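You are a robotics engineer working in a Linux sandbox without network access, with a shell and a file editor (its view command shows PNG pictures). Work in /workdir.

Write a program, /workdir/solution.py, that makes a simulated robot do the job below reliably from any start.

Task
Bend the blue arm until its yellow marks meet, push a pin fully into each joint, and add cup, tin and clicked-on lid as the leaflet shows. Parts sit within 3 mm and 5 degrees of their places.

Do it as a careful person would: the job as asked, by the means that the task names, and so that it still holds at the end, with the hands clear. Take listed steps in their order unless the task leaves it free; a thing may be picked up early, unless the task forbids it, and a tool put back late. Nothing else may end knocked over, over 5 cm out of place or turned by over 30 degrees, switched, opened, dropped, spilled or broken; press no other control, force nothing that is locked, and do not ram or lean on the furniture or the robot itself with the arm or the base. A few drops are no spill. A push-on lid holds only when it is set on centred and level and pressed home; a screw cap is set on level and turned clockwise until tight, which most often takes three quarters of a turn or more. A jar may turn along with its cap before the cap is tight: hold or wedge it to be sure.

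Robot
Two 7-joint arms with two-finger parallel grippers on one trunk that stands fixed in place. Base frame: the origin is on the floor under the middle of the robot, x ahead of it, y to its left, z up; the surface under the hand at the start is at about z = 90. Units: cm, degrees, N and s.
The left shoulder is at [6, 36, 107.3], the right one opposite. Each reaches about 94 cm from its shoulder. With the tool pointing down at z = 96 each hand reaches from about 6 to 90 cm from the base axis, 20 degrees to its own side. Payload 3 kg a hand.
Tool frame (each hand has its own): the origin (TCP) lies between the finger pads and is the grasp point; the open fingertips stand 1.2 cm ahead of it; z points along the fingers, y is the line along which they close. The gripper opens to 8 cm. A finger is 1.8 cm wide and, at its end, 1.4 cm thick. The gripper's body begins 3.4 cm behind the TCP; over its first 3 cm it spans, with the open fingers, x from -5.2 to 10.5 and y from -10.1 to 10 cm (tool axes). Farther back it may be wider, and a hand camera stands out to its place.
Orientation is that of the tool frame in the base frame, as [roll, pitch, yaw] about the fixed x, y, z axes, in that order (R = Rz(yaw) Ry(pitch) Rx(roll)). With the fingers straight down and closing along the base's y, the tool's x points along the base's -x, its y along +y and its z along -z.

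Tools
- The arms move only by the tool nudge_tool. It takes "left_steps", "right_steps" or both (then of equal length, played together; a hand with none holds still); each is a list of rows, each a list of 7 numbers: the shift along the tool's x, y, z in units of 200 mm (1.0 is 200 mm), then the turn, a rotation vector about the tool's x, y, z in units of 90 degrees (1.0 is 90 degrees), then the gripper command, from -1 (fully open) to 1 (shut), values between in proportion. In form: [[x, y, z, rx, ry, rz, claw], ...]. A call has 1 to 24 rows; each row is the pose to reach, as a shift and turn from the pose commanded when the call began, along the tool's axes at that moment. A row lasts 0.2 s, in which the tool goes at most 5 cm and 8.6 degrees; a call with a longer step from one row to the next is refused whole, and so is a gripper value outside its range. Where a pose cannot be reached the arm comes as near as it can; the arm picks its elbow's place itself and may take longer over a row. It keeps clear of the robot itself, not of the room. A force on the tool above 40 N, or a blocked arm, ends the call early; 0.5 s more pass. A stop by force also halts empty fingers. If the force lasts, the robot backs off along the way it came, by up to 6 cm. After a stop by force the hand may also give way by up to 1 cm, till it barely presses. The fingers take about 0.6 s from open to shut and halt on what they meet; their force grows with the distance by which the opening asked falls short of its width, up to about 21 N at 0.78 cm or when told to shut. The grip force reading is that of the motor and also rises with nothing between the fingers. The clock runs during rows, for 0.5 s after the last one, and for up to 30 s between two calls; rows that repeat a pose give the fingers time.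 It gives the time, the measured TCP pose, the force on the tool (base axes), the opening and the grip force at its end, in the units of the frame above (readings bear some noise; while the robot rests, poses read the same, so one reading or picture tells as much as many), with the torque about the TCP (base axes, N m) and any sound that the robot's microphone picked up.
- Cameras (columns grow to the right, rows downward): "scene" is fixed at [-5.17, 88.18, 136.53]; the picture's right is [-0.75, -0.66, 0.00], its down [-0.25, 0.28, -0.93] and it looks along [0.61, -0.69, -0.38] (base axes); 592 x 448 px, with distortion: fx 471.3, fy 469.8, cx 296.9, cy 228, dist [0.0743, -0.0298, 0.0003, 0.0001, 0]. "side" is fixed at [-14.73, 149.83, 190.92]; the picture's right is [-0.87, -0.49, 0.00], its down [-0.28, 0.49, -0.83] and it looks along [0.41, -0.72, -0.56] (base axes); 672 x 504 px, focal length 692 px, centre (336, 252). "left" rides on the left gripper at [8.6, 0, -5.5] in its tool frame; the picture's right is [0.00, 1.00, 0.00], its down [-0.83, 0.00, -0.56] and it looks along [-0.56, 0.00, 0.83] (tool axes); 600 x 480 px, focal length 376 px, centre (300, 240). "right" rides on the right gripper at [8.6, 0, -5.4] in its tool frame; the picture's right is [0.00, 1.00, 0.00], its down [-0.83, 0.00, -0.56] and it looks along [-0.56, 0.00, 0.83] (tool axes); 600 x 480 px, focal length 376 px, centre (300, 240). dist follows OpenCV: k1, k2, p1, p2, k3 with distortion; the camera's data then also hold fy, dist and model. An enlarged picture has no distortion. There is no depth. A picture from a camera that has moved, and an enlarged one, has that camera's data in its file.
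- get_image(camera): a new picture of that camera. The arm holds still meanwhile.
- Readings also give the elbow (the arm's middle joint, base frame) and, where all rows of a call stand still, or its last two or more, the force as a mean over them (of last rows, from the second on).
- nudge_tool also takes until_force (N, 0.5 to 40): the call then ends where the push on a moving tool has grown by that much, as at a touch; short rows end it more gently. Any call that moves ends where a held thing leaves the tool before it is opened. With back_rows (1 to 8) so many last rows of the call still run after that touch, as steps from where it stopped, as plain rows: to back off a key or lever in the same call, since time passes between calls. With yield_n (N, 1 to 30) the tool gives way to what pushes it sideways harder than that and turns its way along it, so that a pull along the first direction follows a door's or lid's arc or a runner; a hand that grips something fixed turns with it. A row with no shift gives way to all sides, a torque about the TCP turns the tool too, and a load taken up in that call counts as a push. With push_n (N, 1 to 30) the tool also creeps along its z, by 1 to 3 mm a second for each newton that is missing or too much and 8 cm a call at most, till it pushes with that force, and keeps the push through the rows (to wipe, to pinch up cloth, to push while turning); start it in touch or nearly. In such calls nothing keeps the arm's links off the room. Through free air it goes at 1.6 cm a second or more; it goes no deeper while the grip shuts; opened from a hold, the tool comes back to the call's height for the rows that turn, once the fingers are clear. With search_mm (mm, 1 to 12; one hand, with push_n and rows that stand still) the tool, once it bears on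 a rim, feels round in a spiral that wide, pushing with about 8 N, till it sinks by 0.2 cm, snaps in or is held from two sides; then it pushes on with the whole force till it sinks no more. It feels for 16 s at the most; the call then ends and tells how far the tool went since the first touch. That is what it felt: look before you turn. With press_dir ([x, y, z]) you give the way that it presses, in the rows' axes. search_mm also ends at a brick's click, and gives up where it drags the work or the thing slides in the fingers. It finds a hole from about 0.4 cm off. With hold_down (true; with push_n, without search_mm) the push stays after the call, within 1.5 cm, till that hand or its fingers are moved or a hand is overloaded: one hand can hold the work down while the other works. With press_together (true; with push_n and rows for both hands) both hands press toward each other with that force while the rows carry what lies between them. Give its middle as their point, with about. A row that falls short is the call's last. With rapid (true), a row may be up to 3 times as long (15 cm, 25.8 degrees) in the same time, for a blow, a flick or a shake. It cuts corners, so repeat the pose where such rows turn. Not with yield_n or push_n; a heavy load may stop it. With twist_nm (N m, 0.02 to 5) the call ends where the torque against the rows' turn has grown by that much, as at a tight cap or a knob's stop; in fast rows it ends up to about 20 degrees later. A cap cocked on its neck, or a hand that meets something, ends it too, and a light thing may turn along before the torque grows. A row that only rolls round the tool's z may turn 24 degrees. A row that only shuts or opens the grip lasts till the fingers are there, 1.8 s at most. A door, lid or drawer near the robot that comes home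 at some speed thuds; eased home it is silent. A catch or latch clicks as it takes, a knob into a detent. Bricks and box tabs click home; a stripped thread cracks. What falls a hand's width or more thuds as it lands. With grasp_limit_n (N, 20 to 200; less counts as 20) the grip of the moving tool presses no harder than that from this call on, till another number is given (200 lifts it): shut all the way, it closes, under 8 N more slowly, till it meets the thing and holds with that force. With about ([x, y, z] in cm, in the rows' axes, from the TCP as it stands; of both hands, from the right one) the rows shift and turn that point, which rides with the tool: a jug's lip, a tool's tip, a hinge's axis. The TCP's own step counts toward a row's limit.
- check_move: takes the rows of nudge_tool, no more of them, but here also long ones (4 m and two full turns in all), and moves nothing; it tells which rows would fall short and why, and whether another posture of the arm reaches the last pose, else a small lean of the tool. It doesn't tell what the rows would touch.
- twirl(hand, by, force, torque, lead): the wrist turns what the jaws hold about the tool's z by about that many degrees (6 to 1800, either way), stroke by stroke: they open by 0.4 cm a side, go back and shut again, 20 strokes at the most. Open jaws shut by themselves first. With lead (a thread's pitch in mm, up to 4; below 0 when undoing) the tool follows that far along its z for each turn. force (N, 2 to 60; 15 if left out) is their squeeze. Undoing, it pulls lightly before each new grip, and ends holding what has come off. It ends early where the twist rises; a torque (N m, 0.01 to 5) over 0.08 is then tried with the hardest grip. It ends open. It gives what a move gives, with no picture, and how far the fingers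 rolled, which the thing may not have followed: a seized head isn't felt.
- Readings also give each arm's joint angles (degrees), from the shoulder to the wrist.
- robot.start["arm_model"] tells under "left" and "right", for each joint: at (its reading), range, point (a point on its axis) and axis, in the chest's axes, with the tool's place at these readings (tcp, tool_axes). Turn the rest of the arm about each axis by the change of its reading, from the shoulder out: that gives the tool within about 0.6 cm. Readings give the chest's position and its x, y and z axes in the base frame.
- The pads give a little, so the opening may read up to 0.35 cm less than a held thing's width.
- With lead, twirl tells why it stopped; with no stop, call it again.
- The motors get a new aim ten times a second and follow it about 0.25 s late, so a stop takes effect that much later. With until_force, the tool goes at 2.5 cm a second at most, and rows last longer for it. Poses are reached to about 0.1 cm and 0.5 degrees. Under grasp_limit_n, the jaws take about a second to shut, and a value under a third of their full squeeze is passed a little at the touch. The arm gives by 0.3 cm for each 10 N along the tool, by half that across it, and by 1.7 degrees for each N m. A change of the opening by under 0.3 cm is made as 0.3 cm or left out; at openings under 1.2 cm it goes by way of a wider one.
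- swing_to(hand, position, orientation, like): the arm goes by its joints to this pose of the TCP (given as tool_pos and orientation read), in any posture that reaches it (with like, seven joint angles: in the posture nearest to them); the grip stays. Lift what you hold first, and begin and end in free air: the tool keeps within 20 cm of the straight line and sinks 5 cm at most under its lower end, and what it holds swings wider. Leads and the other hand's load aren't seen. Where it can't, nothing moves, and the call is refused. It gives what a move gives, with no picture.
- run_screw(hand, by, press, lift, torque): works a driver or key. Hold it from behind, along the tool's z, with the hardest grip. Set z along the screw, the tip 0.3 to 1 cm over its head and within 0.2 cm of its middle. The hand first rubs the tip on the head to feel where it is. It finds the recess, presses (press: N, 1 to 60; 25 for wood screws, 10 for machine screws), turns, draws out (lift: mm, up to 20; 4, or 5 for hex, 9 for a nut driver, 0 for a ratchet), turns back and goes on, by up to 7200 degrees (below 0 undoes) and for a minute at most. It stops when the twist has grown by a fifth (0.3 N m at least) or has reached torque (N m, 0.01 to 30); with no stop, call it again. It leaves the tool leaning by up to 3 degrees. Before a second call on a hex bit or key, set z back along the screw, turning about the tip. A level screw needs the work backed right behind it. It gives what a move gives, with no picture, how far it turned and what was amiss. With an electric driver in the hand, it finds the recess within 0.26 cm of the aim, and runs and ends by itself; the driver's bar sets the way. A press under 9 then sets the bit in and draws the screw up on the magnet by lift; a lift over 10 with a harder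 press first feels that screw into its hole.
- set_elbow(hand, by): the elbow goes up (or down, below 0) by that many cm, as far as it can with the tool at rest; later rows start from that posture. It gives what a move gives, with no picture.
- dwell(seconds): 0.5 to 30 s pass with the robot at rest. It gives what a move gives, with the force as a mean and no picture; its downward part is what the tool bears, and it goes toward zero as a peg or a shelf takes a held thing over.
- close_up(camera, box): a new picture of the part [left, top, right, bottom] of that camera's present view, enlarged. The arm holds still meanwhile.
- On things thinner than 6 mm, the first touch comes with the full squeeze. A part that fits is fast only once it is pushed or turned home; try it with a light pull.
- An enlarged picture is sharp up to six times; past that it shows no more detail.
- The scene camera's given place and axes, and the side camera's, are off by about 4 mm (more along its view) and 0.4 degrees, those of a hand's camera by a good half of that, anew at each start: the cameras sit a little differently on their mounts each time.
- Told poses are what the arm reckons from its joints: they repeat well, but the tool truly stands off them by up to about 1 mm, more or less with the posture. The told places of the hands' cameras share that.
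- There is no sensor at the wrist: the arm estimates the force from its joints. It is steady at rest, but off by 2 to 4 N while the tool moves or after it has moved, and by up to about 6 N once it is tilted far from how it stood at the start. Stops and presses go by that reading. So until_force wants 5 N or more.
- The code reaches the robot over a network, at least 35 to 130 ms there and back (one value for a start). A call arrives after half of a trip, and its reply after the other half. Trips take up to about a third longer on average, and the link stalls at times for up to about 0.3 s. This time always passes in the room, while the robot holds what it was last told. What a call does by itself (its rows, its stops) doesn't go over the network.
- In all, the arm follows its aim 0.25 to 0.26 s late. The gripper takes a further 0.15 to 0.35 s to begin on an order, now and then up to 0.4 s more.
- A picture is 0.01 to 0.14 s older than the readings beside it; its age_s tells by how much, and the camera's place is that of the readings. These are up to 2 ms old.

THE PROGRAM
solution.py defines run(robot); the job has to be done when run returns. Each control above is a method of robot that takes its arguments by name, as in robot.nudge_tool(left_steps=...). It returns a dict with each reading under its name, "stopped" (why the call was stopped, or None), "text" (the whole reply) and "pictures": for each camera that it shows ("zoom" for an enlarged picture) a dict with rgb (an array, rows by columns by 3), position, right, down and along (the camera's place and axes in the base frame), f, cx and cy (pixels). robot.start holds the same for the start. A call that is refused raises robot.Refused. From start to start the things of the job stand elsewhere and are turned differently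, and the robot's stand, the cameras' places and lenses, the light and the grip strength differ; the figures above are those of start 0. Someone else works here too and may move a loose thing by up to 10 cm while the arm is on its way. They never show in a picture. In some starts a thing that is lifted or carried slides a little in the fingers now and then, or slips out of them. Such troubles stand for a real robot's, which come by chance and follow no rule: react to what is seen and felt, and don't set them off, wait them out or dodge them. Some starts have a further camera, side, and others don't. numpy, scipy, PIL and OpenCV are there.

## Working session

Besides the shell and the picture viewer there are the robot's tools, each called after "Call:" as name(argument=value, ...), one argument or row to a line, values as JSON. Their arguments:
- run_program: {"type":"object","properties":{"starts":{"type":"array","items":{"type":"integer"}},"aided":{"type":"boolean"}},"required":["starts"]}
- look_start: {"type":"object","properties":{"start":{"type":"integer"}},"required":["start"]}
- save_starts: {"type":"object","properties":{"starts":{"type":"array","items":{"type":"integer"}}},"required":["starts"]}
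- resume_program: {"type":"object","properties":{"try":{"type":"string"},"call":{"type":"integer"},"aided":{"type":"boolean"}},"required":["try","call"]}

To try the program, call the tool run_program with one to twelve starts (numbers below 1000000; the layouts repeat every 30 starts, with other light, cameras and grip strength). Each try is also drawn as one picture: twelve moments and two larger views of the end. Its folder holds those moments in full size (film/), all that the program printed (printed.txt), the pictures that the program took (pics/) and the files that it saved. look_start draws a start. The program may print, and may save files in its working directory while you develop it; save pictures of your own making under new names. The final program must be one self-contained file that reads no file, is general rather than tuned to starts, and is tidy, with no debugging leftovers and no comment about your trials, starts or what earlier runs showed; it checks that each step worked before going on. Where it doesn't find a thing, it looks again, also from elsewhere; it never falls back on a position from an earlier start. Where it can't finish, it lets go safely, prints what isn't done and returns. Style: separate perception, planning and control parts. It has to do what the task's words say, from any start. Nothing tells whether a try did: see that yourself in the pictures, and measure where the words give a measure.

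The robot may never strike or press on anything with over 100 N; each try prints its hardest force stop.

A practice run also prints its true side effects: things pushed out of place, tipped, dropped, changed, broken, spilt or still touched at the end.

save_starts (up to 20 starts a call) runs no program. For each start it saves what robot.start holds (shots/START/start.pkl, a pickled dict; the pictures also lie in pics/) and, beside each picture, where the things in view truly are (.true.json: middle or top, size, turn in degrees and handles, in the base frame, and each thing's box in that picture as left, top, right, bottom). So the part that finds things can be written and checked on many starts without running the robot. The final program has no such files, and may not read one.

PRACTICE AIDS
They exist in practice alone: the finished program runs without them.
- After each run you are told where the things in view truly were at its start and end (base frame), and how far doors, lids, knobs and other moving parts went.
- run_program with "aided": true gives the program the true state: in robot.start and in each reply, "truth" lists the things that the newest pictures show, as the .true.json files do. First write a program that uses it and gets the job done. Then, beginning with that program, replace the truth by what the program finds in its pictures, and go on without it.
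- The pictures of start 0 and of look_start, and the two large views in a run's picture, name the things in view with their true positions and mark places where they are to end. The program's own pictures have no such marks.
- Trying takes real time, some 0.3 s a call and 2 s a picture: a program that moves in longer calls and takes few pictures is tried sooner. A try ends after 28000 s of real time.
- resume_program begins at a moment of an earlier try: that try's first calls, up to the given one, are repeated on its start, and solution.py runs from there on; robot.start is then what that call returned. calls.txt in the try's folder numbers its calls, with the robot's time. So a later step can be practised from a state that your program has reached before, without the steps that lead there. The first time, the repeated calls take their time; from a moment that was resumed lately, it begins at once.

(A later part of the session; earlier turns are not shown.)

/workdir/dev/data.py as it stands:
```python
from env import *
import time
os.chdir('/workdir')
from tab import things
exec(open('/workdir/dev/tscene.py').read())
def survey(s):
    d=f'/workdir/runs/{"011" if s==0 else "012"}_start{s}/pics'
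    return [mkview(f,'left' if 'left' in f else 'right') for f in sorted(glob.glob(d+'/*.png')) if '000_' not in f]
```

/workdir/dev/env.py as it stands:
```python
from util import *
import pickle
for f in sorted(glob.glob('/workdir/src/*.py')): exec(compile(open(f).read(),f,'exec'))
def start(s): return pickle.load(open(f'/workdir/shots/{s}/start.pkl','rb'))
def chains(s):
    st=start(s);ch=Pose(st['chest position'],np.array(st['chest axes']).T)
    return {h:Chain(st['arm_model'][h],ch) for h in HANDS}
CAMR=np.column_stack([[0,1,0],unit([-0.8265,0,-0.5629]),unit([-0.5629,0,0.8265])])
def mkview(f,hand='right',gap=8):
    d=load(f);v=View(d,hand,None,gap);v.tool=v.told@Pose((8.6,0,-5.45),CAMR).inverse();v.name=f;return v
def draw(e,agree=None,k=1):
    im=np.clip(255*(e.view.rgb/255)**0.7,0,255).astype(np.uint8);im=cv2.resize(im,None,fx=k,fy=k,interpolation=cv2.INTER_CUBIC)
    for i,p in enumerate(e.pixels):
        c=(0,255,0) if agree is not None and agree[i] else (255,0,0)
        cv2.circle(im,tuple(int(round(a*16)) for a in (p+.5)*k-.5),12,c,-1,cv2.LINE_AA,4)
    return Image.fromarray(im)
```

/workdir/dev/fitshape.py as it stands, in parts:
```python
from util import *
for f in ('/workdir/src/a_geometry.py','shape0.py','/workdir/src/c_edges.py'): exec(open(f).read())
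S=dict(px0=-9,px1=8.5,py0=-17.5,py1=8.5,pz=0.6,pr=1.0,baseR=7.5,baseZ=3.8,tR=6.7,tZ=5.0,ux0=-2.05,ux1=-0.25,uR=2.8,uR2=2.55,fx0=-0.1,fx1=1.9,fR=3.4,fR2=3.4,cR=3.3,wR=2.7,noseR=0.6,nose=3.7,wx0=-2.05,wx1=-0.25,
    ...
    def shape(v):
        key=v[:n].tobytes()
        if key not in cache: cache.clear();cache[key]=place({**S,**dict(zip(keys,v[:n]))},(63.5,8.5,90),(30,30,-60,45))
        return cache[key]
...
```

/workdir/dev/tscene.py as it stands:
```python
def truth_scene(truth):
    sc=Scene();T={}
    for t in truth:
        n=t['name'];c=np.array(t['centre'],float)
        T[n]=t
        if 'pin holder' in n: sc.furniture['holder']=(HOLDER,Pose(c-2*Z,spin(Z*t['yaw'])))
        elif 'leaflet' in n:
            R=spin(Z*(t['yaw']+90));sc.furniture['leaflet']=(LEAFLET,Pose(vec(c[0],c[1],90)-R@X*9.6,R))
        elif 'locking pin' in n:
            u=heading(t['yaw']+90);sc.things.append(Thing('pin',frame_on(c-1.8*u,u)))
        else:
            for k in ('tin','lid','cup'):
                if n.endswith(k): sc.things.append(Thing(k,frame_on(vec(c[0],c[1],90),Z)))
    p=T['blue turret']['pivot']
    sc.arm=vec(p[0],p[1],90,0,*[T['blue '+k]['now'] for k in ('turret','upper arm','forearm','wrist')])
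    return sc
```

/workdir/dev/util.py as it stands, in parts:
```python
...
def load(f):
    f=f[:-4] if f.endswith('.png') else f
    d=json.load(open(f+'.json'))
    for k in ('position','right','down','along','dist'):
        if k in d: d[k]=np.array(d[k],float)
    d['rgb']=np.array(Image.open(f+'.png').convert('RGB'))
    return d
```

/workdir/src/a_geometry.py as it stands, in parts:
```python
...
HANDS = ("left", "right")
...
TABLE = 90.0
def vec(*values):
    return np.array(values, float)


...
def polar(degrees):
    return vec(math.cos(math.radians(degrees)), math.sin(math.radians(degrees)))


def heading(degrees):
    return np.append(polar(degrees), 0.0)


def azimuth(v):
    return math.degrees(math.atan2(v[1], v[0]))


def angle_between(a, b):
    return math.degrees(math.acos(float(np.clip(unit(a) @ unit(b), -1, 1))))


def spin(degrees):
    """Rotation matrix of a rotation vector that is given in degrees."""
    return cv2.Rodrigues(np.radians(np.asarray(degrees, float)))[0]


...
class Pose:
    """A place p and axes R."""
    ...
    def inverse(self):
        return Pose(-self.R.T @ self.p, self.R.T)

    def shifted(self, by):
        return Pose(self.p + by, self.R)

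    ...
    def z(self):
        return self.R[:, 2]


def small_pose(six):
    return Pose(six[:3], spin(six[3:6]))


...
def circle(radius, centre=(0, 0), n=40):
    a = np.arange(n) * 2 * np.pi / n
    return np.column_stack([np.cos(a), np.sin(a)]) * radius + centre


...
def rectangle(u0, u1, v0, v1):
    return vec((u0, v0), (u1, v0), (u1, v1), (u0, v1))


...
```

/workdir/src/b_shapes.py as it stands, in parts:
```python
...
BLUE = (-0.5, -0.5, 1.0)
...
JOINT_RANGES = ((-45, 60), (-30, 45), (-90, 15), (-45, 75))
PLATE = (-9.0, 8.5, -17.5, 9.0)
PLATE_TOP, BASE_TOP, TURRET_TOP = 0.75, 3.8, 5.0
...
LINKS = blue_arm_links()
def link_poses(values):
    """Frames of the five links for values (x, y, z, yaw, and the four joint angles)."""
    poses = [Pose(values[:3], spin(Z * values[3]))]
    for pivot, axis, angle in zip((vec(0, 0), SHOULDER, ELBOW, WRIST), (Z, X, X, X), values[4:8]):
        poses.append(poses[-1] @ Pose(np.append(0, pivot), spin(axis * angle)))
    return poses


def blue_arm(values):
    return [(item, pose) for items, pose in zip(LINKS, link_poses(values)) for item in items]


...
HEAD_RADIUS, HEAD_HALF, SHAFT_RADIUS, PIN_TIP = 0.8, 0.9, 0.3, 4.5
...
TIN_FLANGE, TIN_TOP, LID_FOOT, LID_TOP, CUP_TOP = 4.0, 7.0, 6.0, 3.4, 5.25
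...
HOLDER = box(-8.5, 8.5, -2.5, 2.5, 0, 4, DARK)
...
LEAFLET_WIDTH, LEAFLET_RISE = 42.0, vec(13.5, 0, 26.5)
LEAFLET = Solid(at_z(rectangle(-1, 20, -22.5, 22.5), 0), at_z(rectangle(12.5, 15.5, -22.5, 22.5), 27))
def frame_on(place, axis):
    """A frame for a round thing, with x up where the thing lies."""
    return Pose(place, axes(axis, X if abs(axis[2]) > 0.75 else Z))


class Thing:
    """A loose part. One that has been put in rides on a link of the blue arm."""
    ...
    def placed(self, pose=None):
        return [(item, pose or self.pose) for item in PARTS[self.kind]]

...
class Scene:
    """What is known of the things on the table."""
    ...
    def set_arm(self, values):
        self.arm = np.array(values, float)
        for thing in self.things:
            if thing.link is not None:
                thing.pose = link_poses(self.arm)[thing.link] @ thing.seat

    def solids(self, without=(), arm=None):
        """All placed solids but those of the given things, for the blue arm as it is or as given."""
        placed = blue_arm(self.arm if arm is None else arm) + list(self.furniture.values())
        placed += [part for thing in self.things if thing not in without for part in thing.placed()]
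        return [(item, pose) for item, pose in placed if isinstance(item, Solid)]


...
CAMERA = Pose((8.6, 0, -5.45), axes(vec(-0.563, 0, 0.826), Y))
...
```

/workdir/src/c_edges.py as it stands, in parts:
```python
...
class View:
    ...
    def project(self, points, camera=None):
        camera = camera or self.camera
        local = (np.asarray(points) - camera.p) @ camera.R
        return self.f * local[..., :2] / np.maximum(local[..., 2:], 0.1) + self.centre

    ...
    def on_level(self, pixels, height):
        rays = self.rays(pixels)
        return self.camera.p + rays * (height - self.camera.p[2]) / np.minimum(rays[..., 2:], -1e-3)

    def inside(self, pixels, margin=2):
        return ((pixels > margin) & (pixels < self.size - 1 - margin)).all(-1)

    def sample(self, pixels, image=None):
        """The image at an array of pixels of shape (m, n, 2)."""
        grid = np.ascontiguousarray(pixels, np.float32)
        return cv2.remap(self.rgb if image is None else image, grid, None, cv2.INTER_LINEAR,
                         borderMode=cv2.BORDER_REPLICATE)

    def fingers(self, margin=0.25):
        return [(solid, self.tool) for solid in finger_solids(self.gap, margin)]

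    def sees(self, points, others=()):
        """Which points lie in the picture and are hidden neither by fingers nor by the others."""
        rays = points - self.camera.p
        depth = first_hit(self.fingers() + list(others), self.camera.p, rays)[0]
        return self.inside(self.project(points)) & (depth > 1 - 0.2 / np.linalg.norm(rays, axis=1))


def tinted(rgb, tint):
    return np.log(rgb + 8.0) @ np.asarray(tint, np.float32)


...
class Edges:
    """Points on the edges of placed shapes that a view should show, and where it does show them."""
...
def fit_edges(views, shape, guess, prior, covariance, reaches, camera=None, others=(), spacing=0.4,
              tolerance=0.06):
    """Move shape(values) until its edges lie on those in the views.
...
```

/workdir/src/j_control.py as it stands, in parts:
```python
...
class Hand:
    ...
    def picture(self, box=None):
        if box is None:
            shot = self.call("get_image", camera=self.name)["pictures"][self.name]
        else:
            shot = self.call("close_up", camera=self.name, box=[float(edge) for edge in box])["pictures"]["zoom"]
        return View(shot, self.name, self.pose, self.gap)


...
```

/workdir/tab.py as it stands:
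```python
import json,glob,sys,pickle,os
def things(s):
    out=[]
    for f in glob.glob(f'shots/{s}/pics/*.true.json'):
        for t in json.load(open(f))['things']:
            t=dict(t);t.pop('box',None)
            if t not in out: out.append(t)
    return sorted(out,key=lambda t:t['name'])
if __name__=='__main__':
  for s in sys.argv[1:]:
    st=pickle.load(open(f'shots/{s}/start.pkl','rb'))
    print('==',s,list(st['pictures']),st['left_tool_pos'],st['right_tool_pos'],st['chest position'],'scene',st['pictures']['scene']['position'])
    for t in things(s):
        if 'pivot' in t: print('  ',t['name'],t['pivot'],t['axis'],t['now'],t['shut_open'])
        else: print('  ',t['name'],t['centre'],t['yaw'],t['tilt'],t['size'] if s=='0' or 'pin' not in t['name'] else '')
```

```bash
cd /workdir; python3 - <<'EOF'
p='/workdir/src/c_edges.py';s=open(p).read()
s=s.replace('''    def sees(self, points, others=()):''','''    def mask(self, placed):
        """The pixels that the fingers and the placed solids cover."""
        covered = np.zeros(self.rgb.shape[:2], np.uint8)
        for item, pose in self.fingers() + list(placed):
            corners = pose(item.corners)
            if ((corners - self.camera.p) @ self.camera.z).max() > 1:
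                outline = cv2.convexHull(np.clip(self.project(corners), -3e4, 3e4).round().astype(np.int32))
                cv2.fillConvexPoly(covered, outline, 1)
        return cv2.dilate(covered, np.ones((3, 3))) > 0

    def at(self, image, points):
        """The image's values at an array of points of shape (m, n, 3); NaN outside the picture."""
        pixels = self.project(points)
        return np.where(self.inside(pixels, 0), self.sample(pixels, image), np.nan)

    def sees(self, points, others=()):''')
open(p,'w').write(s)
EOF
cat > src/d_find.py <<'EOF'


# --------------------------------------------------------------------------
# Perception: finding the blue arm, the pin holder and the leaflet
# --------------------------------------------------------------------------

# The part of the table that is searched, and the size of a cell in its maps.
AREA_X, AREA_Y, CELL = (22.0, 95.0), (-75.0, 75.0), 0.5


def table_cells(height, cell=CELL):
    xs, ys = np.meshgrid(np.arange(*AREA_X, cell), np.arange(*AREA_Y, cell))
    return np.dstack([xs, ys, np.full(xs.shape, height)])


def blueness(view):
    return np.clip((tinted(view.rgb, BLUE) - 0.2) / 0.3, 0, 1)


def darkness(view):
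    light = tinted(view.rgb, (0, 0, 1))
    return np.clip((np.percentile(light, 65) - light) / 0.8, 0, 1)


class Hull:
    """How much of some quality a point has in the view that shows the least of it."""

    def __init__(self, views, quality, hiders=()):
        self.views = views
        self.images = [np.where(view.mask(hiders), np.nan, quality(view)).astype(np.float32) for view in views]

    def __call__(self, points):
        values = [view.at(image, points) for view, image in zip(self.views, self.images)]
        return np.nan_to_num(np.fmin.reduce(values), nan=0.3)


def standing_out(field, outline, turn):
    """For each cell, by how much the field is higher within an outline placed there than just outside."""
    half = math.ceil((np.linalg.norm(outline, axis=1).max() + 2) / CELL)
    inner = np.zeros((2 * half + 1,) * 2, np.uint8)
    corners = outline @ spin(Z * turn)[:2, :2].T / CELL + half
    cv2.fillConvexPoly(inner, (16 * corners).round().astype(np.int32), 1, shift=4)
    outer = cv2.dilate(inner, np.ones((7, 7))) - inner
    inner -= cv2.erode(inner, np.ones((9, 9)))
    return cv2.filter2D(field.astype(np.float32), -1, inner / inner.sum() - outer / outer.sum())


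def best_cell(scores):
    """The score, place and turn of the best cell among maps for several turns."""
    turn = max(scores, key=lambda turn: scores[turn].max())
    return scores[turn].max(), table_cells(TABLE).reshape(-1, 3)[scores[turn].argmax()], turn


def inner_points(solid):
    return solid.middle + np.vstack([(solid.corners[::3] - solid.middle) * share for share in (0.25, 0.55, 0.85)])


def find_blue_arm(views):
    """Rough values of the blue arm, or None."""
    blue, dark = Hull(views, blueness), Hull(views, darkness)
    disc = standing_out(blue(table_cells(TABLE + BASE_TOP - 0.5)), circle(7.4), 0)
    plate = dark(table_cells(TABLE + PLATE_TOP / 2))
    score, place, yaw = best_cell({turn: 2 * disc + standing_out(plate, rectangle(*PLATE), turn)
                                   for turn in range(-180, 180, 3)})
    if score < 1.0:
        return None
    values = np.concatenate([place, [yaw], np.zeros(4)])
    points = [inner_points(LINKS[link][solid]) for link, solid in ((1, 1), (2, 0), (3, 0), (4, 0))]
    for joints, links in (((0, 1), 2), ((2,), 3), ((3,), 4), ((0, 1), 4), ((1, 2), 4), ((3,), 4)):
        options = np.array(list(itertools.product(*(np.arange(*JOINT_RANGES[j], 3.0) for j in joints))))
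        trials = np.tile(values, (len(options), 1))
        trials[:, 4 + np.array(joints)] = options
        spots = [np.vstack([pose(own) for pose, own in zip(link_poses(trial)[1:], points[:links])])
                 for trial in trials]
        scores = blue(np.array(spots)).mean(1)
        values = trials[scores > scores.max() - 0.004].mean(0)
    return values


def find_holder(views, others):
    dark = Hull(views, darkness, others)(table_cells(TABLE + 3))
    score, place, turn = best_cell({turn: standing_out(dark, HOLDER.corners[:4, :2], turn)
                                    for turn in range(0, 180, 4)})
    return Pose(place, spin(Z * turn)) if score > 0.4 else None


def find_leaflet(views, others):
    """The leaflet's frame: where a leaning sheet looks the same in several views."""
    prints = []
    for view in views:
        light = tinted(view.rgb, (0.5, 0.5, 0))
        detail = cv2.GaussianBlur(light, (0, 0), 3) - cv2.GaussianBlur(light, (0, 0), 10)
        prints.append(np.where(view.mask(others), 0, np.clip(detail / 0.1, -1, 1)).astype(np.float32))

    def match(distance, turn):
        frame = Pose(vec(0, 20, TABLE) + distance * heading(turn), spin(Z * turn))
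        across = np.arange(-90.0, 90.0)
        sheet = frame(np.linspace(0.02, 0.9, 22)[:, None, None] * LEAFLET_RISE + across[:, None] * Y)
        seen = np.nan_to_num([view.at(image, sheet) for view, image in zip(views, prints)])
        alike = (seen.sum(0) ** 2 - (seen ** 2).sum(0)).mean(0)
        sums = np.convolve(alike, np.ones(round(LEAFLET_WIDTH)), "same")
        return sums.max(), distance, turn, frame.shifted(frame.R[:, 1] * across[sums.argmax()])

    best = max((match(d, t) for d in np.arange(55, 96, 1.0) for t in range(-36, 37, 3)), key=lambda m: m[0])
    best = max((match(best[1] + d, best[2] + t) for d in (-0.5, 0, 0.5) for t in range(-2, 3)), key=lambda m: m[0])
    print(best[:3])
    return best[3] if best[0] > 2 else None
EOF
cd dev; cat > c2.py <<'EOF'
from data import *
for s in range(12):
    sc=truth_scene(things(str(s)));V=survey(s);t=time.time()
    a=find_blue_arm(V);t1=time.time()
    h=find_holder(V,blue_arm(a));t2=time.time();l=find_leaflet(V,blue_arm(a));t3=time.time()
    def d(p,k):
        if k not in sc.furniture: return ('notruth',p.p.round(1),azimuth(p.R[:,0]))
        q=sc.furniture[k][1].inverse()@p;return q.p[:2].round(1),round(azimuth(q.R[:,0]))
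    print(s,(a-sc.arm).round(1),d(h,'holder') if h else None,d(l,'leaflet') if l else None,'%.1f %.1f %.1f'%(t1-t,t2-t1,t3-t2))
EOF
python3 c2.py
```

```text
(np.float64(45.50545131415129), np.float64(68.0), -3)
0 [ 0.   0.   0.   0.   3.  -3.   0.  16.5] (array([0., 0.]), 178) (array([-0.3, -7.4]), 5) 3.7 0.7 2.3
(np.float64(50.621935825794935), np.float64(78.0), 8)
1 [  0.    0.5   0.    0.   24.   12.    1.5 -31.5] (array([-0.5,  0. ]), 178) (array([-0. , -0.6]), 1) 3.5 0.9 3.4
(np.float64(36.038262099726126), np.float64(85.0), 5)
2 [  0.5   0.    0.    0.   27.   12.    6.  -31.5] (array([ 0. , -0.5]), 178) (array([ 0.3, -1.1]), 0) 4.3 0.7 2.3
(np.float64(45.72157843410969), np.float64(82.5), 3)
3 [  0.    0.    0.    3.    0.   -6.   12.  -53.5] (array([0., 0.]), 178) (array([0.2, 0.9]), 1) 3.6 1.0 3.0
(np.float64(29.023071214556694), np.float64(58.5), -7)
4 [ 0.  -0.5  0.   0.  12.   7.5 -7.5 21. ] (array([0.5, 0. ]), 178) ('notruth', array([60.6, 33.7, 90. ]), -7.0) 3.1 0.7 2.3
(np.float64(48.45462765544653), np.float64(77.0), 9)
5 [ 0.  -0.5  0.   0.   9.   3.   3.   6. ] (array([0., 0.]), 178) (array([0.3, 5.9]), 3) 3.1 0.8 2.1
(np.float64(49.14762835204601), np.float64(79.5), 9)
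6 [  0.    0.    0.    0.   -4.5  -9.   12.  -34.5] (array([0., 0.]), 178) (array([-0. ,  1.2]), 1) 3.0 0.8 2.2
(np.float64(57.565301179885864), np.float64(74.5), 11)
7 [  0.    0.    0.    0.    7.5   0.    3.  -12. ] (array([0., 0.]), -179) (array([1. , 0.7]), 2) 4.3 0.9 2.7
(np.float64(50.14814195781946), np.float64(70.5), -2)
8 [ 0.  0.  0.  0.  3.  0.  3. 12.] (array([0., 0.]), 178) (array([ -0. , -10.2]), -2) 3.4 0.9 2.2
(np.float64(42.589295133948326), np.float64(71.0), 3)
9 [  0.5   0.5   0.    0.   10.5   3.   12.  -51. ] (array([-0.5,  0. ]), 178) (array([  0.3, -10.5]), 2) 4.2 0.8 2.3
(np.float64(56.77318767644465), np.float64(72.5), 17)
10 [ 0.5  0.   0.   0.   3.  -3.   3.  16.5] (array([-0.5,  0. ]), -178) (array([1.2, 0.4]), 3) 3.3 0.7 2.3
(np.float64(51.87937485426664), np.float64(78.0), 6)
11 [ 0.  0.  0.  0.  9.  0.  6. 27.] (array([-0.5,  0. ]), 178) (array([0.7, 0.7]), 2) 4.3 0.7 2.1
```

```bash
cd /workdir; python3 - <<'EOF'
p='/workdir/src/d_find.py';s=open(p).read()
a=s.index('def inner_points');b=s.index('def find_holder')
s=s[:a]+'''class Silhouettes:
    """Tells how well the outlines of placed solids cover what is blue in some views."""

    SHRINK = 4

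    def __init__(self, views):
        self.views = views
        self.gains = [cv2.resize(np.where(view.mask([]), 0, blueness(view) - 0.5).astype(np.float32), None,
                                 fx=1 / self.SHRINK, fy=1 / self.SHRINK, interpolation=cv2.INTER_AREA)
                      for view in views]

    def __call__(self, placed):
        corners = [pose(item.corners[::2]) for item, pose in placed]
        splits = np.cumsum([len(some) for some in corners])[:-1]
        total = 0.0
        for view, gain in zip(self.views, self.gains):
            covered = np.zeros(gain.shape, np.uint8)
            pixels = np.clip((view.project(np.vstack(corners)) - 1.5) * 16 / self.SHRINK, -1e6, 1e6)
            for some in np.split(pixels.astype(np.int32), splits):
                cv2.fillConvexPoly(covered, cv2.convexHull(some), 1, shift=4)
            total += gain[covered > 0].sum()
        return total


def find_blue_arm(views):
    """Rough values of the blue arm, or None."""
    disc = standing_out(hull(views, blueness, TABLE + BASE_TOP - 0.5), circle(7.4), 0)
    plate = hull(views, darkness, TABLE + PLATE_TOP / 2)
    score, place, yaw = best_cell({turn: 2 * disc + standing_out(plate, rectangle(*PLATE), turn)
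                                   for turn in range(-180, 180, 3)})
    if score < 1.0:
        return None
    values, cover = np.concatenate([place, [yaw], np.zeros(4)]), Silhouettes(views)
    bodies = [[item for item in link if item.tint == BLUE] for link in LINKS]
    scans = [((0, 1), 3, 6, 180), ((2,), 4, 4, 180), ((0, 1, 2), 4, 4, 9), ((3,), 5, 4, 180),
             ((0, 1, 2), 5, 1.5, 3.5), ((3,), 5, 3, 180)]
    for joints, links, step, reach in scans:
        spans = [values[4 + j] + np.arange(-180, 180, step) for j in joints]
        spans = [span[(span > JOINT_RANGES[j][0] - 3) & (span < JOINT_RANGES[j][1] + 3)
                      & (np.abs(span - values[4 + j]) < reach)] for span, j in zip(spans, joints)]
        trials = np.tile(values, (math.prod(map(len, spans)), 1))
        trials[:, 4 + np.array(joints)] = list(itertools.product(*spans))
        values = max(trials, key=lambda trial: cover(
            [(item, pose) for items, pose in zip(bodies[:links], link_poses(trial)) for item in items]))
    return values


'''+s[b:]
a=s.index('class Hull');b=s.index('def standing_out')
s=s[:a]+'''def hull(views, quality, height, hiders=()):
    """A map at some height of how much of a quality each cell has in the view that shows the least of it."""
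    maps = [view.at(np.where(view.mask(hiders), np.nan, quality(view)).astype(np.float32), table_cells(height))
            for view in views]
    return np.nan_to_num(np.fmin.reduce(maps), nan=0.3)


'''+s[b:]
s=s.replace("Hull(views, darkness, others)(table_cells(TABLE + 3))","hull(views, darkness, TABLE + 3, others)")
s=s.replace("for turn in range(0, 180, 4)","for turn in range(0, 180, 3)")
a=s.index('def find_leaflet')
s=s[:a]+'''def find_leaflet(views, others):
    """The leaflet's frame, or None. Its print is the same in several views where they meet its face."""
    prints = []
    for view in views:
        light = tinted(view.rgb, (0.5, 0.5, 0))
        detail = cv2.GaussianBlur(light, (0, 0), 3) - cv2.GaussianBlur(light, (0, 0), 10)
        covered = cv2.dilate(view.mask(others).astype(np.uint8), np.ones((15, 15)))
        prints.append(np.where(covered, np.nan, np.clip(detail / 0.1, -1, 1)).astype(np.float32))
    across, window = np.arange(-90.0, 90.0), np.ones(round(LEAFLET_WIDTH))

    def face(plane):
        frame = Pose(vec(0, 20, TABLE) + plane[0] * heading(plane[1]), spin(Z * plane[1]))
        sheet = frame(np.linspace(0.02, 0.9, 22)[:, None, None] * LEAFLET_RISE + across[:, None] * Y)
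        return frame, np.array([view.at(image, sheet) for view, image in zip(views, prints)])

    def likeness(plane):
        seen = np.nan_to_num(face(plane)[1])
        return np.convolve((seen.sum(0) ** 2 - (seen ** 2).sum(0)).mean(0), window, "same")

    plane = (0, 0)
    for distances, turns in ((np.arange(55, 100), range(-36, 37, 3)), ((-0.5, 0, 0.5), range(-2, 3))):
        plane = max(((plane[0] + d, plane[1] + t) for d in distances for t in turns),
                    key=lambda plane: likeness(plane).max())
    alike, (frame, seen) = likeness(plane), face(plane)
    printed = np.nansum(np.abs(seen) - 0.35, (0, 1)) / np.maximum(20, np.isfinite(seen).sum((0, 1)))
    middle = np.where(alike > 0.6 * alike.max(), np.convolve(printed, window, "same"), -np.inf).argmax()
    print(alike.max(),plane)
    return frame.shifted(frame.R[:, 1] * across[middle]) if alike.max() > 8 else None
'''
open(p,'w').write(s)
EOF
cd dev; sed -i 's/l=find_leaflet(V,blue_arm(a))/l=find_leaflet(V,blue_arm(a)+[(HOLDER,h)])/' c2.py; python3 c2.py
```

```text
36.05521508632228 (np.int64(68), -3)
0 [ 0.   0.   0.   0.   2.   0.  -1.5 12. ] (array([0., 0.]), 180) (array([-1. ,  0.5]), 5) 3.9 1.5 4.4
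37.44628535117954 (np.float64(77.5), 10)
1 [0.  0.5 0.  0.  3.5 1.5 0.  7. ] (array([-0.5,  0. ]), 180) (array([-0.4,  2.1]), 3) 3.1 1.3 3.9
29.531917072832584 (np.float64(84.5), 8)
2 [ 0.5  0.   0.   0.   1.  -1.   2.5 -1. ] (array([ 0. , -0.5]), 180) (array([-0.3, -0.7]), 3) 2.3 0.9 3.4
38.06227935478091 (np.float64(82.5), 2)
3 [ 0.   0.   0.   3.   1.5 -0.5  2.5 12. ] (array([0., 0.]), 180) (array([0.4, 3.5]), 0) 2.4 0.9 2.3
13.241584388335468 (np.int64(86), 9)
4 [ 0.  -0.5  0.   0.   7.   5.5 -2.5  8. ] (array([0.5, 0. ]), 177) ('notruth', array([82.6, 48.3, 90. ]), 9.0) 2.2 0.9 2.3
38.71333922701888 (np.int64(77), 10)
5 [  0.   -0.5   0.    0.    2.    0.    2.5 -10. ] (array([0., 0.]), 180) (array([0.8, 1.3]), 4) 2.4 1.0 2.5
43.46154116396792 (np.float64(80.5), 7)
6 [ 0.  0.  0.  0.  2.  2.  0. -1.] (array([0., 0.]), 180) (array([0.6, 1.4]), -1) 2.4 0.9 2.1
45.04167102277279 (np.float64(74.5), 11)
7 [ 0.   0.   0.   0.   6.   8.5 -6.5  6. ] (array([0., 0.]), 180) (array([0.9, 1.7]), 2) 2.3 0.9 2.0
40.970034838392166 (np.float64(70.5), -2)
8 [ 0.   0.   0.   0.   1.5  3.  -3.   3. ] (array([0., 0.]), 180) (array([0.5, 3.8]), -2) 2.2 1.0 2.4
33.425388173549436 (np.int64(72), 6)
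9 [ 0.5  0.5  0.   0.   1.5  3.  -3.   6. ] (array([-0.5,  0. ]), 177) (array([-0.2,  1.2]), 5) 2.3 1.1 3.1
45.78951904177666 (np.int64(72), 18)
10 [  0.5   0.    0.    0.    1.5   1.5   2.5 -22. ] (array([-0.5,  0. ]), 180) (array([1. , 1.6]), 4) 3.1 1.5 3.5
44.76846145838499 (np.int64(78), 4)
11 [0.  0.  0.  0.  7.5 5.5 0.  2. ] (array([-0.5,  0. ]), 177) (array([0.5, 2. ]), 0) 2.3 0.9 2.4
```

```bash
cd /workdir; cat > src/d_parts.py <<'EOF'


# --------------------------------------------------------------------------
# Perception: finding the loose parts
# --------------------------------------------------------------------------

# How each part can come to rest: the rise of its axis, and the height of its frame.
RESTS = {"pin": ((0, HEAD_RADIUS), (90, HEAD_HALF)), "cup": ((90, 0), (8, 1.76), (-90, CUP_TOP)),
         "tin": ((90, 0), (9, 1.68), (-90, TIN_TOP), (-7, 2.85)), "lid": ((90, 0), (-35, 2.62), (-90, 3.3))}
# The point on each part's axis that catches the eye, and how far from it the eye may be caught.
EYE_CATCHER = {"pin": (0.0, 0.6), "cup": (2.8, 2.0), "tin": (4.0, 3.0), "lid": (1.5, 2.0)}
GRAIN = 0.15


def log_slopes(view, blur):
    """How the logarithms of the colours change along rows and columns, per blur pixels."""
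    logs = cv2.GaussianBlur(np.log(view.rgb + 8.0), (0, 0), 0.9 * blur)
    return [cv2.Sobel(logs, cv2.CV_32F, *order, scale=blur / 8) for order in ((1, 0), (0, 1))]


def eye_catchers(view, kind, others):
    """Pixels at which a part of some kind may be, the likeliest first."""
    scale = view.f * max(0.5, -view.camera.z[2]) / (view.camera.p[2] - TABLE)
    free = ~view.mask([part for part in others if part[0] is not LINKS[0][0]])
    reddish, yellowish = tinted(view.rgb, (1, -1, 0)), tinted(view.rgb, (0, 1, -1))
    if kind == "pin":
        cue = cv2.GaussianBlur(np.float32(free & (reddish > 0.65) & (yellowish < 0.4)), (0, 0), 0.5 * scale) / 0.3
    elif kind == "cup":
        cue = cv2.GaussianBlur(np.float32(free & (reddish > 0.25) & (yellowish > 0.5)), (0, 0), 1.8 * scale) / 0.2
    else:
        u, v = (np.tanh(slope.mean(2) / 0.08) * free for slope in log_slopes(view, max(1.0, GRAIN * scale)))
        uu, uv, vv = (cv2.GaussianBlur(product, (0, 0), 1.6 * scale) for product in (u * u, u * v, v * v))
        cue = ((uu + vv) / 2 - np.hypot((uu - vv) / 2, uv)) / 0.025
    rows, columns = np.nonzero((cue > 1) & (cue >= cv2.dilate(cue, np.ones((round(1.5 * scale),) * 2))) & free)
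    pixels = np.column_stack([columns, rows])[np.argsort(-cue[rows, columns])]
    spots = view.on_level(pixels, TABLE + 1)
    return pixels[(spots[:, 0] > AREA_X[0]) & (spots[:, 0] < AREA_X[1]) & (np.abs(spots[:, 1]) < AREA_Y[1])][:6]


def matching_poses(view, kind, pixel, rests, scene, others):
    """Resting poses of a part near a pixel, the one whose outline lies best on the picture's edges first."""
    along, reach = EYE_CATCHER[kind]
    floor = scene.floor_at(view.on_level(pixel, TABLE + 1.5))
    grain = max(1.0, GRAIN * view.f / ((view.on_level(pixel, floor + 1) - view.camera.p) @ view.camera.z))
    slopes = log_slopes(view, grain)
    steps = np.arange(-round(reach / GRAIN), round(reach / GRAIN) + 1) * grain
    shifts = np.array(list(itertools.product(steps, steps)))
    found = []
    for rise, height in rests:
        for turn in range(0, 360, 12) if abs(rise) < 90 else (0,):
            axis = heading(turn) * polar(rise)[0] + Z * polar(rise)[1]

            def pose_at(spot):
                return frame_on(view.on_level(spot, floor + height + along * axis[2]) - along * axis, axis)

            edges = Edges(view, Thing(kind, pose_at(pixel)).placed(), others, 0.5)
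            if len(edges.pixels) > 8:
                across = sum(view.sample(edges.pixels + shifts[:, None], slope) * edges.normals[:, i:i + 1]
                             for i, slope in enumerate(slopes))
                strength = np.where(edges.tints.any(1), -(across * edges.tints).sum(2), np.abs(across.mean(2)))
                scores = np.tanh(strength / 0.1).sum(1) / (len(edges.pixels) + 8)
                found.append((scores.max(), pose_at(pixel + shifts[scores.argmax()])))
    return [pose for _, pose in sorted(found, key=lambda match: -match[0])]


def fit_part(kind, guess, views, others, spread, frame=np.eye(3), reaches=(0.5, 0.25, 0.12)):
    """A part's pose near a guess, and the fit. spread holds the shifts and turns to expect in a frame."""
    pivot = guess(Z * EYE_CATCHER[kind][0])

    def pose_of(values):
        turn = spin(frame @ values[3:])
        return Pose(pivot + frame @ values[:3] + turn @ (guess.p - pivot), turn @ guess.R)

    fit = fit_edges(views, lambda values: Thing(kind, pose_of(values)).placed(), np.zeros(6), np.zeros(6),
                    np.diag(np.square(spread)), reaches, others=others, spacing=0.25 if kind == "pin" else 0.4,
                    tolerance=0.07)
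    return pose_of(fit.values), fit


def fit_resting(kind, guess, views, others):
    standing = abs(guess.z[2]) > 0.95
    spread = (0.6, 0.6, 0.1, 1, 1, 1) if standing else (0.6, 0.6, 0.2, 4, 4, 15)
    return fit_part(kind, guess, views, others, spread)
EOF
python3 - <<'EOF'
p='/workdir/src/b_shapes.py';s=open(p).read()
s=s.replace('''    def solids(self, without=(), arm=None):''','''    def floor_at(self, spot):
        """The height of the table, or of the blue arm's plate, under a spot."""
        x, y, _ = link_poses(self.arm)[0].inverse()(spot)
        return self.arm[2] + PLATE_TOP * (PLATE[0] < x < PLATE[1] and PLATE[2] < y < PLATE[3])

    def solids(self, without=(), arm=None):''')
open(p,'w').write(s)
EOF
cat > src/e_tracker.py <<'EOF'


# --------------------------------------------------------------------------
# Perception: keeping the scene up to date
# --------------------------------------------------------------------------

COUNTS = {"cup": 1, "pin": 4, "tin": 1, "lid": 1}
MOUNT_SPREAD = (0.2, 0.2, 0.3, 0.25, 0.25, 0.25)


class Tracker:
    """Estimates the blue arm together with how each hand's camera truly sits on its mount."""

    def __init__(self):
        self.scene = Scene()
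        self.mounts = np.zeros(12)
        self.covariance = np.diag(np.square((1, 1, 0.1, 4, 10, 10, 10, 25) + 2 * MOUNT_SPREAD))

    @staticmethod
    def camera(view, mounts):
        mount, first = view.tool @ CAMERA, 6 * HANDS.index(view.hand)
        return mount @ small_pose(mounts[first:first + 6]) @ mount.inverse() @ view.told

    def loosen(self, number, spread):
        self.covariance[number, number] += spread ** 2

    def fit_arm(self, views, reaches):
        scene = self.scene
        others = [part for thing in scene.things for part in thing.placed()] + list(scene.furniture.values())
        prior = np.append(scene.arm, self.mounts)
        fit = fit_edges(views, lambda values: blue_arm(values[:8]), prior, prior, self.covariance, reaches,
                        lambda values, i: self.camera(views[i], values[8:]), others, 0.6)
        self.covariance, self.mounts = fit.covariance, fit.values[8:]
        scene.set_arm(fit.values[:8])
        return fit
EOF
cd dev; cat > c3.py <<'EOF'
from data import *
D={}
for s in range(12):
    sc=truth_scene(things(str(s)));V=survey(s);t=time.time()
    T=Tracker();T.scene.arm=find_blue_arm(V);h=find_holder(V,blue_arm(T.scene.arm));l=find_leaflet(V,blue_arm(T.scene.arm)+[(HOLDER,h)])
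    T.scene.furniture={'holder':(HOLDER,h),'leaflet':(LEAFLET,l)};t=time.time()
    f=T.fit_arm(V,(2,1.5,1,0.6,0.3,0.15))
    print(s,(T.scene.arm-sc.arm).round(2),f.count,round(f.quality,2),T.mounts.round(2),'%.1f'%(time.time()-t))
    D[s]=(T.scene.arm,T.mounts,T.covariance,h.p,h.R,l.p,l.R)
pickle.dump(D,open('/tmp/c3.pkl','wb'))
EOF
sed -i '/print(alike.max(),plane)/d' ../src/d_find.py; python3 c3.py
```

```text
0 [ 0.25 -0.1   0.03 -0.18  0.05 -0.15 -0.01  0.36] 1300 0.91 [ 0.09  0.06  0.02 -0.19 -0.13  0.21 -0.25 -0.15  0.24  0.15 -0.09  0.45] 0.7
1 [ 0.02  0.18 -0.02 -0.05  0.05  0.03 -0.19  0.98] 1261 0.9 [ 0.07  0.08 -0.27 -0.04 -0.13 -0.15 -0.04 -0.03  0.18 -0.04 -0.31  0.13] 0.7
2 [ 0.12  0.06  0.02 -0.08  0.12  0.25 -0.26  0.61] 1256 0.93 [ 0.01  0.25 -0.25 -0.24 -0.14  0.18 -0.05 -0.27  0.3   0.08 -0.01  0.27] 1.2
3 [ 0.09 -0.12  0.01 -0.08  0.28  0.16  0.13  0.27] 1186 0.9 [ 0.08  0.08  0.23 -0.11 -0.09  0.14 -0.11 -0.12  0.1   0.19 -0.32  0.12] 0.6
4 [ 0.15 -0.14  0.05 -0.14 -0.01  0.06 -0.19  0.16] 1258 0.94 [ 0.08 -0.01  0.28 -0.1   0.19 -0.01 -0.13 -0.11 -0.2   0.   -0.02 -0.02] 0.8
5 [ 0.08 -0.09  0.05 -0.   -0.05  0.05 -0.03 -0.22] 1212 0.94 [-0.04 -0.04 -0.23 -0.19  0.12  0.02  0.1  -0.02  0.2  -0.04  0.15 -0.2 ] 0.7
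6 [-0.15  0.05 -0.02 -0.17  0.03  0.18 -0.42  0.07] 1219 0.92 [ 0.1   0.14  0.12  0.19  0.1   0.32 -0.17 -0.13 -0.14 -0.16  0.11  0.11] 0.7
7 [ 0.09  0.09 -0.02 -0.03  0.13  0.34 -0.23 -0.19] 1348 0.92 [-0.05 -0.09 -0.16 -0.12  0.07 -0.01  0.17  0.15 -0.43 -0.17  0.18 -0.21] 1.0
8 [-0.08  0.04 -0.02 -0.01 -0.11  0.01 -0.12 -0.09] 1394 0.95 [-0.06  0.11  0.09 -0.08  0.01 -0.07  0.12 -0.06 -0.28  0.13  0.08  0.05] 1.2
9 [ 0.26  0.03 -0.04 -0.1  -0.07  0.13 -0.25  0.12] 1299 0.93 [ 0.03  0.1  -0.51 -0.05 -0.36 -0.09 -0.04 -0.02  0.33  0.04 -0.34  0.08] 0.9
10 [ 0.28 -0.01 -0.02 -0.08 -0.06  0.02 -0.02 -0.35] 1212 0.93 [-0.07  0.02 -0.05 -0.04 -0.1   0.25  0.07  0.02 -0.02  0.04  0.12 -0.01] 1.2
11 [ 0.24  0.04 -0.02 -0.08 -0.12  0.1  -0.19 -0.33] 1236 0.92 [-0.02 -0.05 -0.05 -0.13 -0.14  0.06  0.01  0.07 -0.14 -0.04 -0.15 -0.25] 1.1
```

```bash
cd /workdir/dev; cat >> data.py <<'EOF'
def tracked(s):
    a,m,c,hp,hR,lp,lR=pickle.load(open('/tmp/c3.pkl','rb'))[s];T=Tracker();T.scene.arm=a;T.mounts=m;T.covariance=c
    T.scene.furniture={'holder':(HOLDER,Pose(hp,hR)),'leaflet':(LEAFLET,Pose(lp,lR))};V=survey(s)
    for v in V: v.camera=T.camera(v,m)
    return T,V
EOF
cat > c4.py <<'EOF'
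from data import *
for s in map(int,sys.argv[2:]):
    sc=truth_scene(things(str(s)));T,V=tracked(s);others=T.scene.solids();t=time.time()
    for kind in sys.argv[1].split(','):
      out=[]
      for i,v in enumerate(V):
        for px in eye_catchers(v,kind,others):
            ps=matching_poses(v,kind,px,RESTS[kind][:1],T.scene,others)
            if not ps: continue
            p,f=fit_resting(kind,ps[0],V,others)
            th=min(sc.things,key=lambda th:np.linalg.norm(th.pose.p-p.p));e=np.linalg.norm(th.pose.p-p.p)
            out.append(f"{i}:{th.kind if e<4 else '-'} {e:.1f}/{angle_between(p.z,th.pose.z):.0f} q{f.quality:.2f} n{f.count}")
      print(s,kind,' | '.join(out))
    print('%.1fs'%(time.time()-t))
EOF
python3 c4.py pin,cup,tin,lid 0 5 6
```

```text
0 pin 0:pin 0.4/161 q0.37 n115 | 1:pin 0.2/1 q0.64 n205 | 1:pin 0.3/4 q0.68 n150 | 1:pin 0.3/1 q0.69 n173 | 2:pin 0.2/6 q0.56 n180 | 2:pin 0.3/0 q0.58 n93 | 2:pin 0.2/4 q0.70 n154 | 2:pin 0.3/1 q0.68 n170 | 3:pin 0.3/1 q0.58 n92 | 3:pin 0.2/1 q0.66 n212 | 3:pin 0.3/5 q0.63 n158 | 3:pin 0.2/89 q0.46 n98
0 cup 0:cup 0.3/1 q0.79 n107 | 1:cup 0.3/1 q0.79 n107
0 tin 0:tin 2.2/0 q0.19 n73 | 0:cup 0.3/1 q0.38 n102 | 0:cup 0.3/1 q0.36 n97 | 0:- 5.3/0 q0.19 n57 | 0:- 11.7/90 q0.08 n47 | 0:- 13.8/0 q0.21 n28 | 1:tin 0.2/1 q0.80 n254 | 1:tin 0.2/1 q0.80 n255 | 1:cup 0.1/1 q0.28 n79 | 1:lid 3.9/0 q0.12 n37 | 1:cup 1.0/1 q0.29 n83 | 1:cup 0.3/1 q0.38 n102 | 2:- 4.6/90 q0.19 n79 | 2:- 6.4/90 q0.12 n41 | 2:pin 2.9/90 q0.11 n59 | 2:- 6.1/90 q0.07 n20 | 2:- 11.7/90 q0.18 n78 | 2:- 28.8/90 q0.15 n18 | 3:- 5.0/89 q0.11 n31 | 3:- 7.5/90 q0.08 n37 | 3:- 5.2/90 q0.16 n61 | 3:pin 2.2/90 q0.11 n24 | 3:- 8.6/90 q0.09 n43 | 3:- 10.4/90 q0.16 n73
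0 lid 0:- 4.3/90 q0.17 n55 | 0:cup 1.9/0 q0.35 n69 | 0:cup 1.7/0 q0.29 n56 | 0:lid 0.3/0 q0.71 n151 | 0:- 17.4/90 q0.24 n78 | 0:- 10.9/0 q0.21 n27 | 1:tin 1.4/0 q0.37 n93 | 1:tin 1.3/0 q0.40 n98 | 1:cup 1.7/0 q0.38 n75 | 1:lid 0.3/0 q0.71 n152 | 1:cup 1.8/0 q0.36 n71 | 1:cup 2.2/0 q0.25 n49 | 2:pin 1.7/90 q0.21 n47 | 2:pin 1.8/90 q0.19 n55 | 2:pin 1.3/90 q0.14 n53 | 2:pin 1.9/90 q0.14 n27 | 2:- 10.7/90 q0.22 n60 | 2:- 29.6/90 q0.14 n15 | 3:pin 1.5/90 q0.22 n61 | 3:pin 2.6/90 q0.17 n66 | 3:pin 1.6/90 q0.28 n54 | 3:pin 1.0/90 q0.14 n26 | 3:- 10.7/90 q0.21 n64 | 3:- 9.8/90 q0.17 n48
15.1s
5 pin 0:pin 0.1/2 q0.69 n229 | 1:pin 0.1/2 q0.68 n227 | 1:pin 0.3/2 q0.63 n160 | 1:pin 0.1/9 q0.65 n164 | 1:pin 0.1/2 q0.71 n165 | 2:pin 0.1/2 q0.69 n229 | 2:pin 0.3/3 q0.66 n167 | 2:pin 0.1/5 q0.57 n135 | 2:pin 0.3/5 q0.79 n198 | 3:pin 0.3/159 q0.45 n92 | 3:pin 0.1/2 q0.68 n228 | 3:pin 0.2/1 q0.66 n166 | 3:pin 0.5/57 q0.32 n59
5 cup 0:cup 0.1/0 q0.93 n68
5 tin 0:tin 0.2/0 q0.84 n238 | 0:cup 0.2/1 q0.35 n54 | 0:- 4.4/0 q0.40 n73 | 0:- 5.7/90 q0.10 n34 | 0:- 10.9/0 q0.18 n55 | 0:- 23.0/0 q0.23 n31 | 1:tin 0.2/0 q0.85 n239 | 1:- 34.0/90 q0.13 n38 | 1:- 5.7/90 q0.25 n106 | 1:- 5.9/0 q0.29 n83 | 1:- 6.1/90 q0.10 n36 | 1:pin 2.8/90 q0.09 n41 | 2:- 55.3/90 q0.24 n27 | 2:pin 3.6/90 q0.07 n32 | 2:pin 3.0/90 q0.15 n62 | 2:- 5.4/90 q0.11 n43 | 2:- 4.3/90 q0.10 n44 | 2:- 8.5/90 q0.17 n73 | 3:- 6.7/90 q0.10 n41 | 3:pin 1.9/90 q0.19 n82 | 3:- 7.4/90 q0.13 n60 | 3:- 6.5/90 q0.08 n39 | 3:pin 1.1/90 q0.17 n57 | 3:- 35.9/90 q0.12 n15
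5 lid 0:- 5.0/0 q0.30 n46 | 0:cup 2.7/0 q0.28 n35 | 0:lid 0.2/1 q0.74 n125 | 0:pin 1.8/90 q0.12 n41 | 0:- 12.2/0 q0.16 n42 | 0:- 23.2/0 q0.19 n24 | 1:- 5.1/0 q0.24 n39 | 1:- 39.8/90 q0.21 n22 | 1:pin 1.7/90 q0.26 n72 | 1:lid 0.2/1 q0.74 n125 | 1:pin 2.0/90 q0.20 n48 | 1:pin 0.9/90 q0.12 n42 | 2:- 54.2/90 q0.25 n30 | 2:pin 1.1/90 q0.15 n57 | 2:pin 2.8/90 q0.24 n60 | 2:pin 1.5/90 q0.22 n56 | 2:pin 1.9/90 q0.20 n57 | 2:- 10.8/90 q0.30 n54 | 3:pin 1.7/90 q0.16 n56 | 3:pin 2.3/90 q0.23 n59 | 3:- 10.1/90 q0.24 n58 | 3:pin 1.9/90 q0.19 n55 | 3:pin 1.5/90 q0.19 n46 | 3:- 34.4/90 q0.12 n21
16.5s
6 pin 0:pin 0.3/4 q0.63 n204 | 0:pin 0.2/4 q0.64 n156 | 1:pin 0.2/1 q0.62 n154 | 1:pin 0.2/3 q0.57 n128 | 1:pin 0.3/6 q0.63 n206 | 2:pin 0.2/5 q0.58 n145 | 2:pin 0.3/7 q0.67 n217 | 2:pin 0.2/3 q0.58 n133 | 2:pin 0.2/3 q0.70 n39 | 3:pin 0.2/3 q0.57 n128 | 3:pin 0.3/6 q0.65 n211
6 cup 0:cup 0.3/1 q0.92 n122 | 1:cup 0.3/1 q0.92 n122
6 tin 0:tin 0.2/0 q0.87 n137 | 0:cup 0.3/1 q0.37 n100 | 0:cup 0.3/1 q0.36 n99 | 0:- 6.1/0 q0.30 n77 | 0:- 26.4/0 q0.38 n22 | 0:- 5.6/90 q0.08 n31 | 1:- 50.2/90 q0.20 n57 | 1:- 6.7/0 q0.20 n64 | 1:cup 0.3/1 q0.30 n86 | 1:- 4.7/90 q0.07 n31 | 1:cup 0.9/0 q0.22 n54 | 1:cup 1.7/1 q0.29 n86 | 2:- 58.9/90 q0.41 n46 | 2:pin 4.0/90 q0.05 n23 | 2:pin 1.8/90 q0.07 n27 | 2:- 6.0/90 q0.24 n35 | 2:pin 3.0/90 q0.08 n36 | 2:- 10.5/90 q0.19 n75 | 3:- 4.7/90 q0.05 n18 | 3:- 7.1/90 q0.07 n31 | 3:pin 2.8/90 q0.09 n38 | 3:- 21.0/90 q0.13 n17 | 3:- 16.3/90 q0.14 n64 | 3:- 10.4/90 q0.05 n17
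6 lid 0:- 4.8/0 q0.41 n39 | 0:cup 1.9/0 q0.20 n40 | 0:cup 1.5/0 q0.25 n49 | 0:lid 0.2/0 q0.79 n151 | 0:- 27.7/0 q0.32 n10 | 0:pin 1.4/90 q0.19 n71 | 1:- 56.8/90 q0.31 n33 | 1:lid 0.2/0 q0.79 n151 | 1:cup 1.6/0 q0.34 n67 | 1:pin 1.4/90 q0.17 n47 | 1:- 4.1/0 q0.15 n25 | 1:cup 2.7/0 q0.20 n39 | 2:- 68.2/90 q0.21 n25 | 2:pin 1.6/90 q0.15 n48 | 2:pin 0.9/90 q0.15 n42 | 2:pin 2.0/90 q0.46 n30 | 2:pin 1.3/90 q0.23 n78 | 2:- 6.8/90 q0.26 n43 | 3:pin 1.6/90 q0.15 n43 | 3:pin 2.5/90 q0.22 n72 | 3:pin 2.1/90 q0.17 n52 | 3:- 21.2/90 q0.13 n25 | 3:- 15.5/90 q0.22 n71 | 3:- 11.5/90 q0.07 n19
10.4s
```

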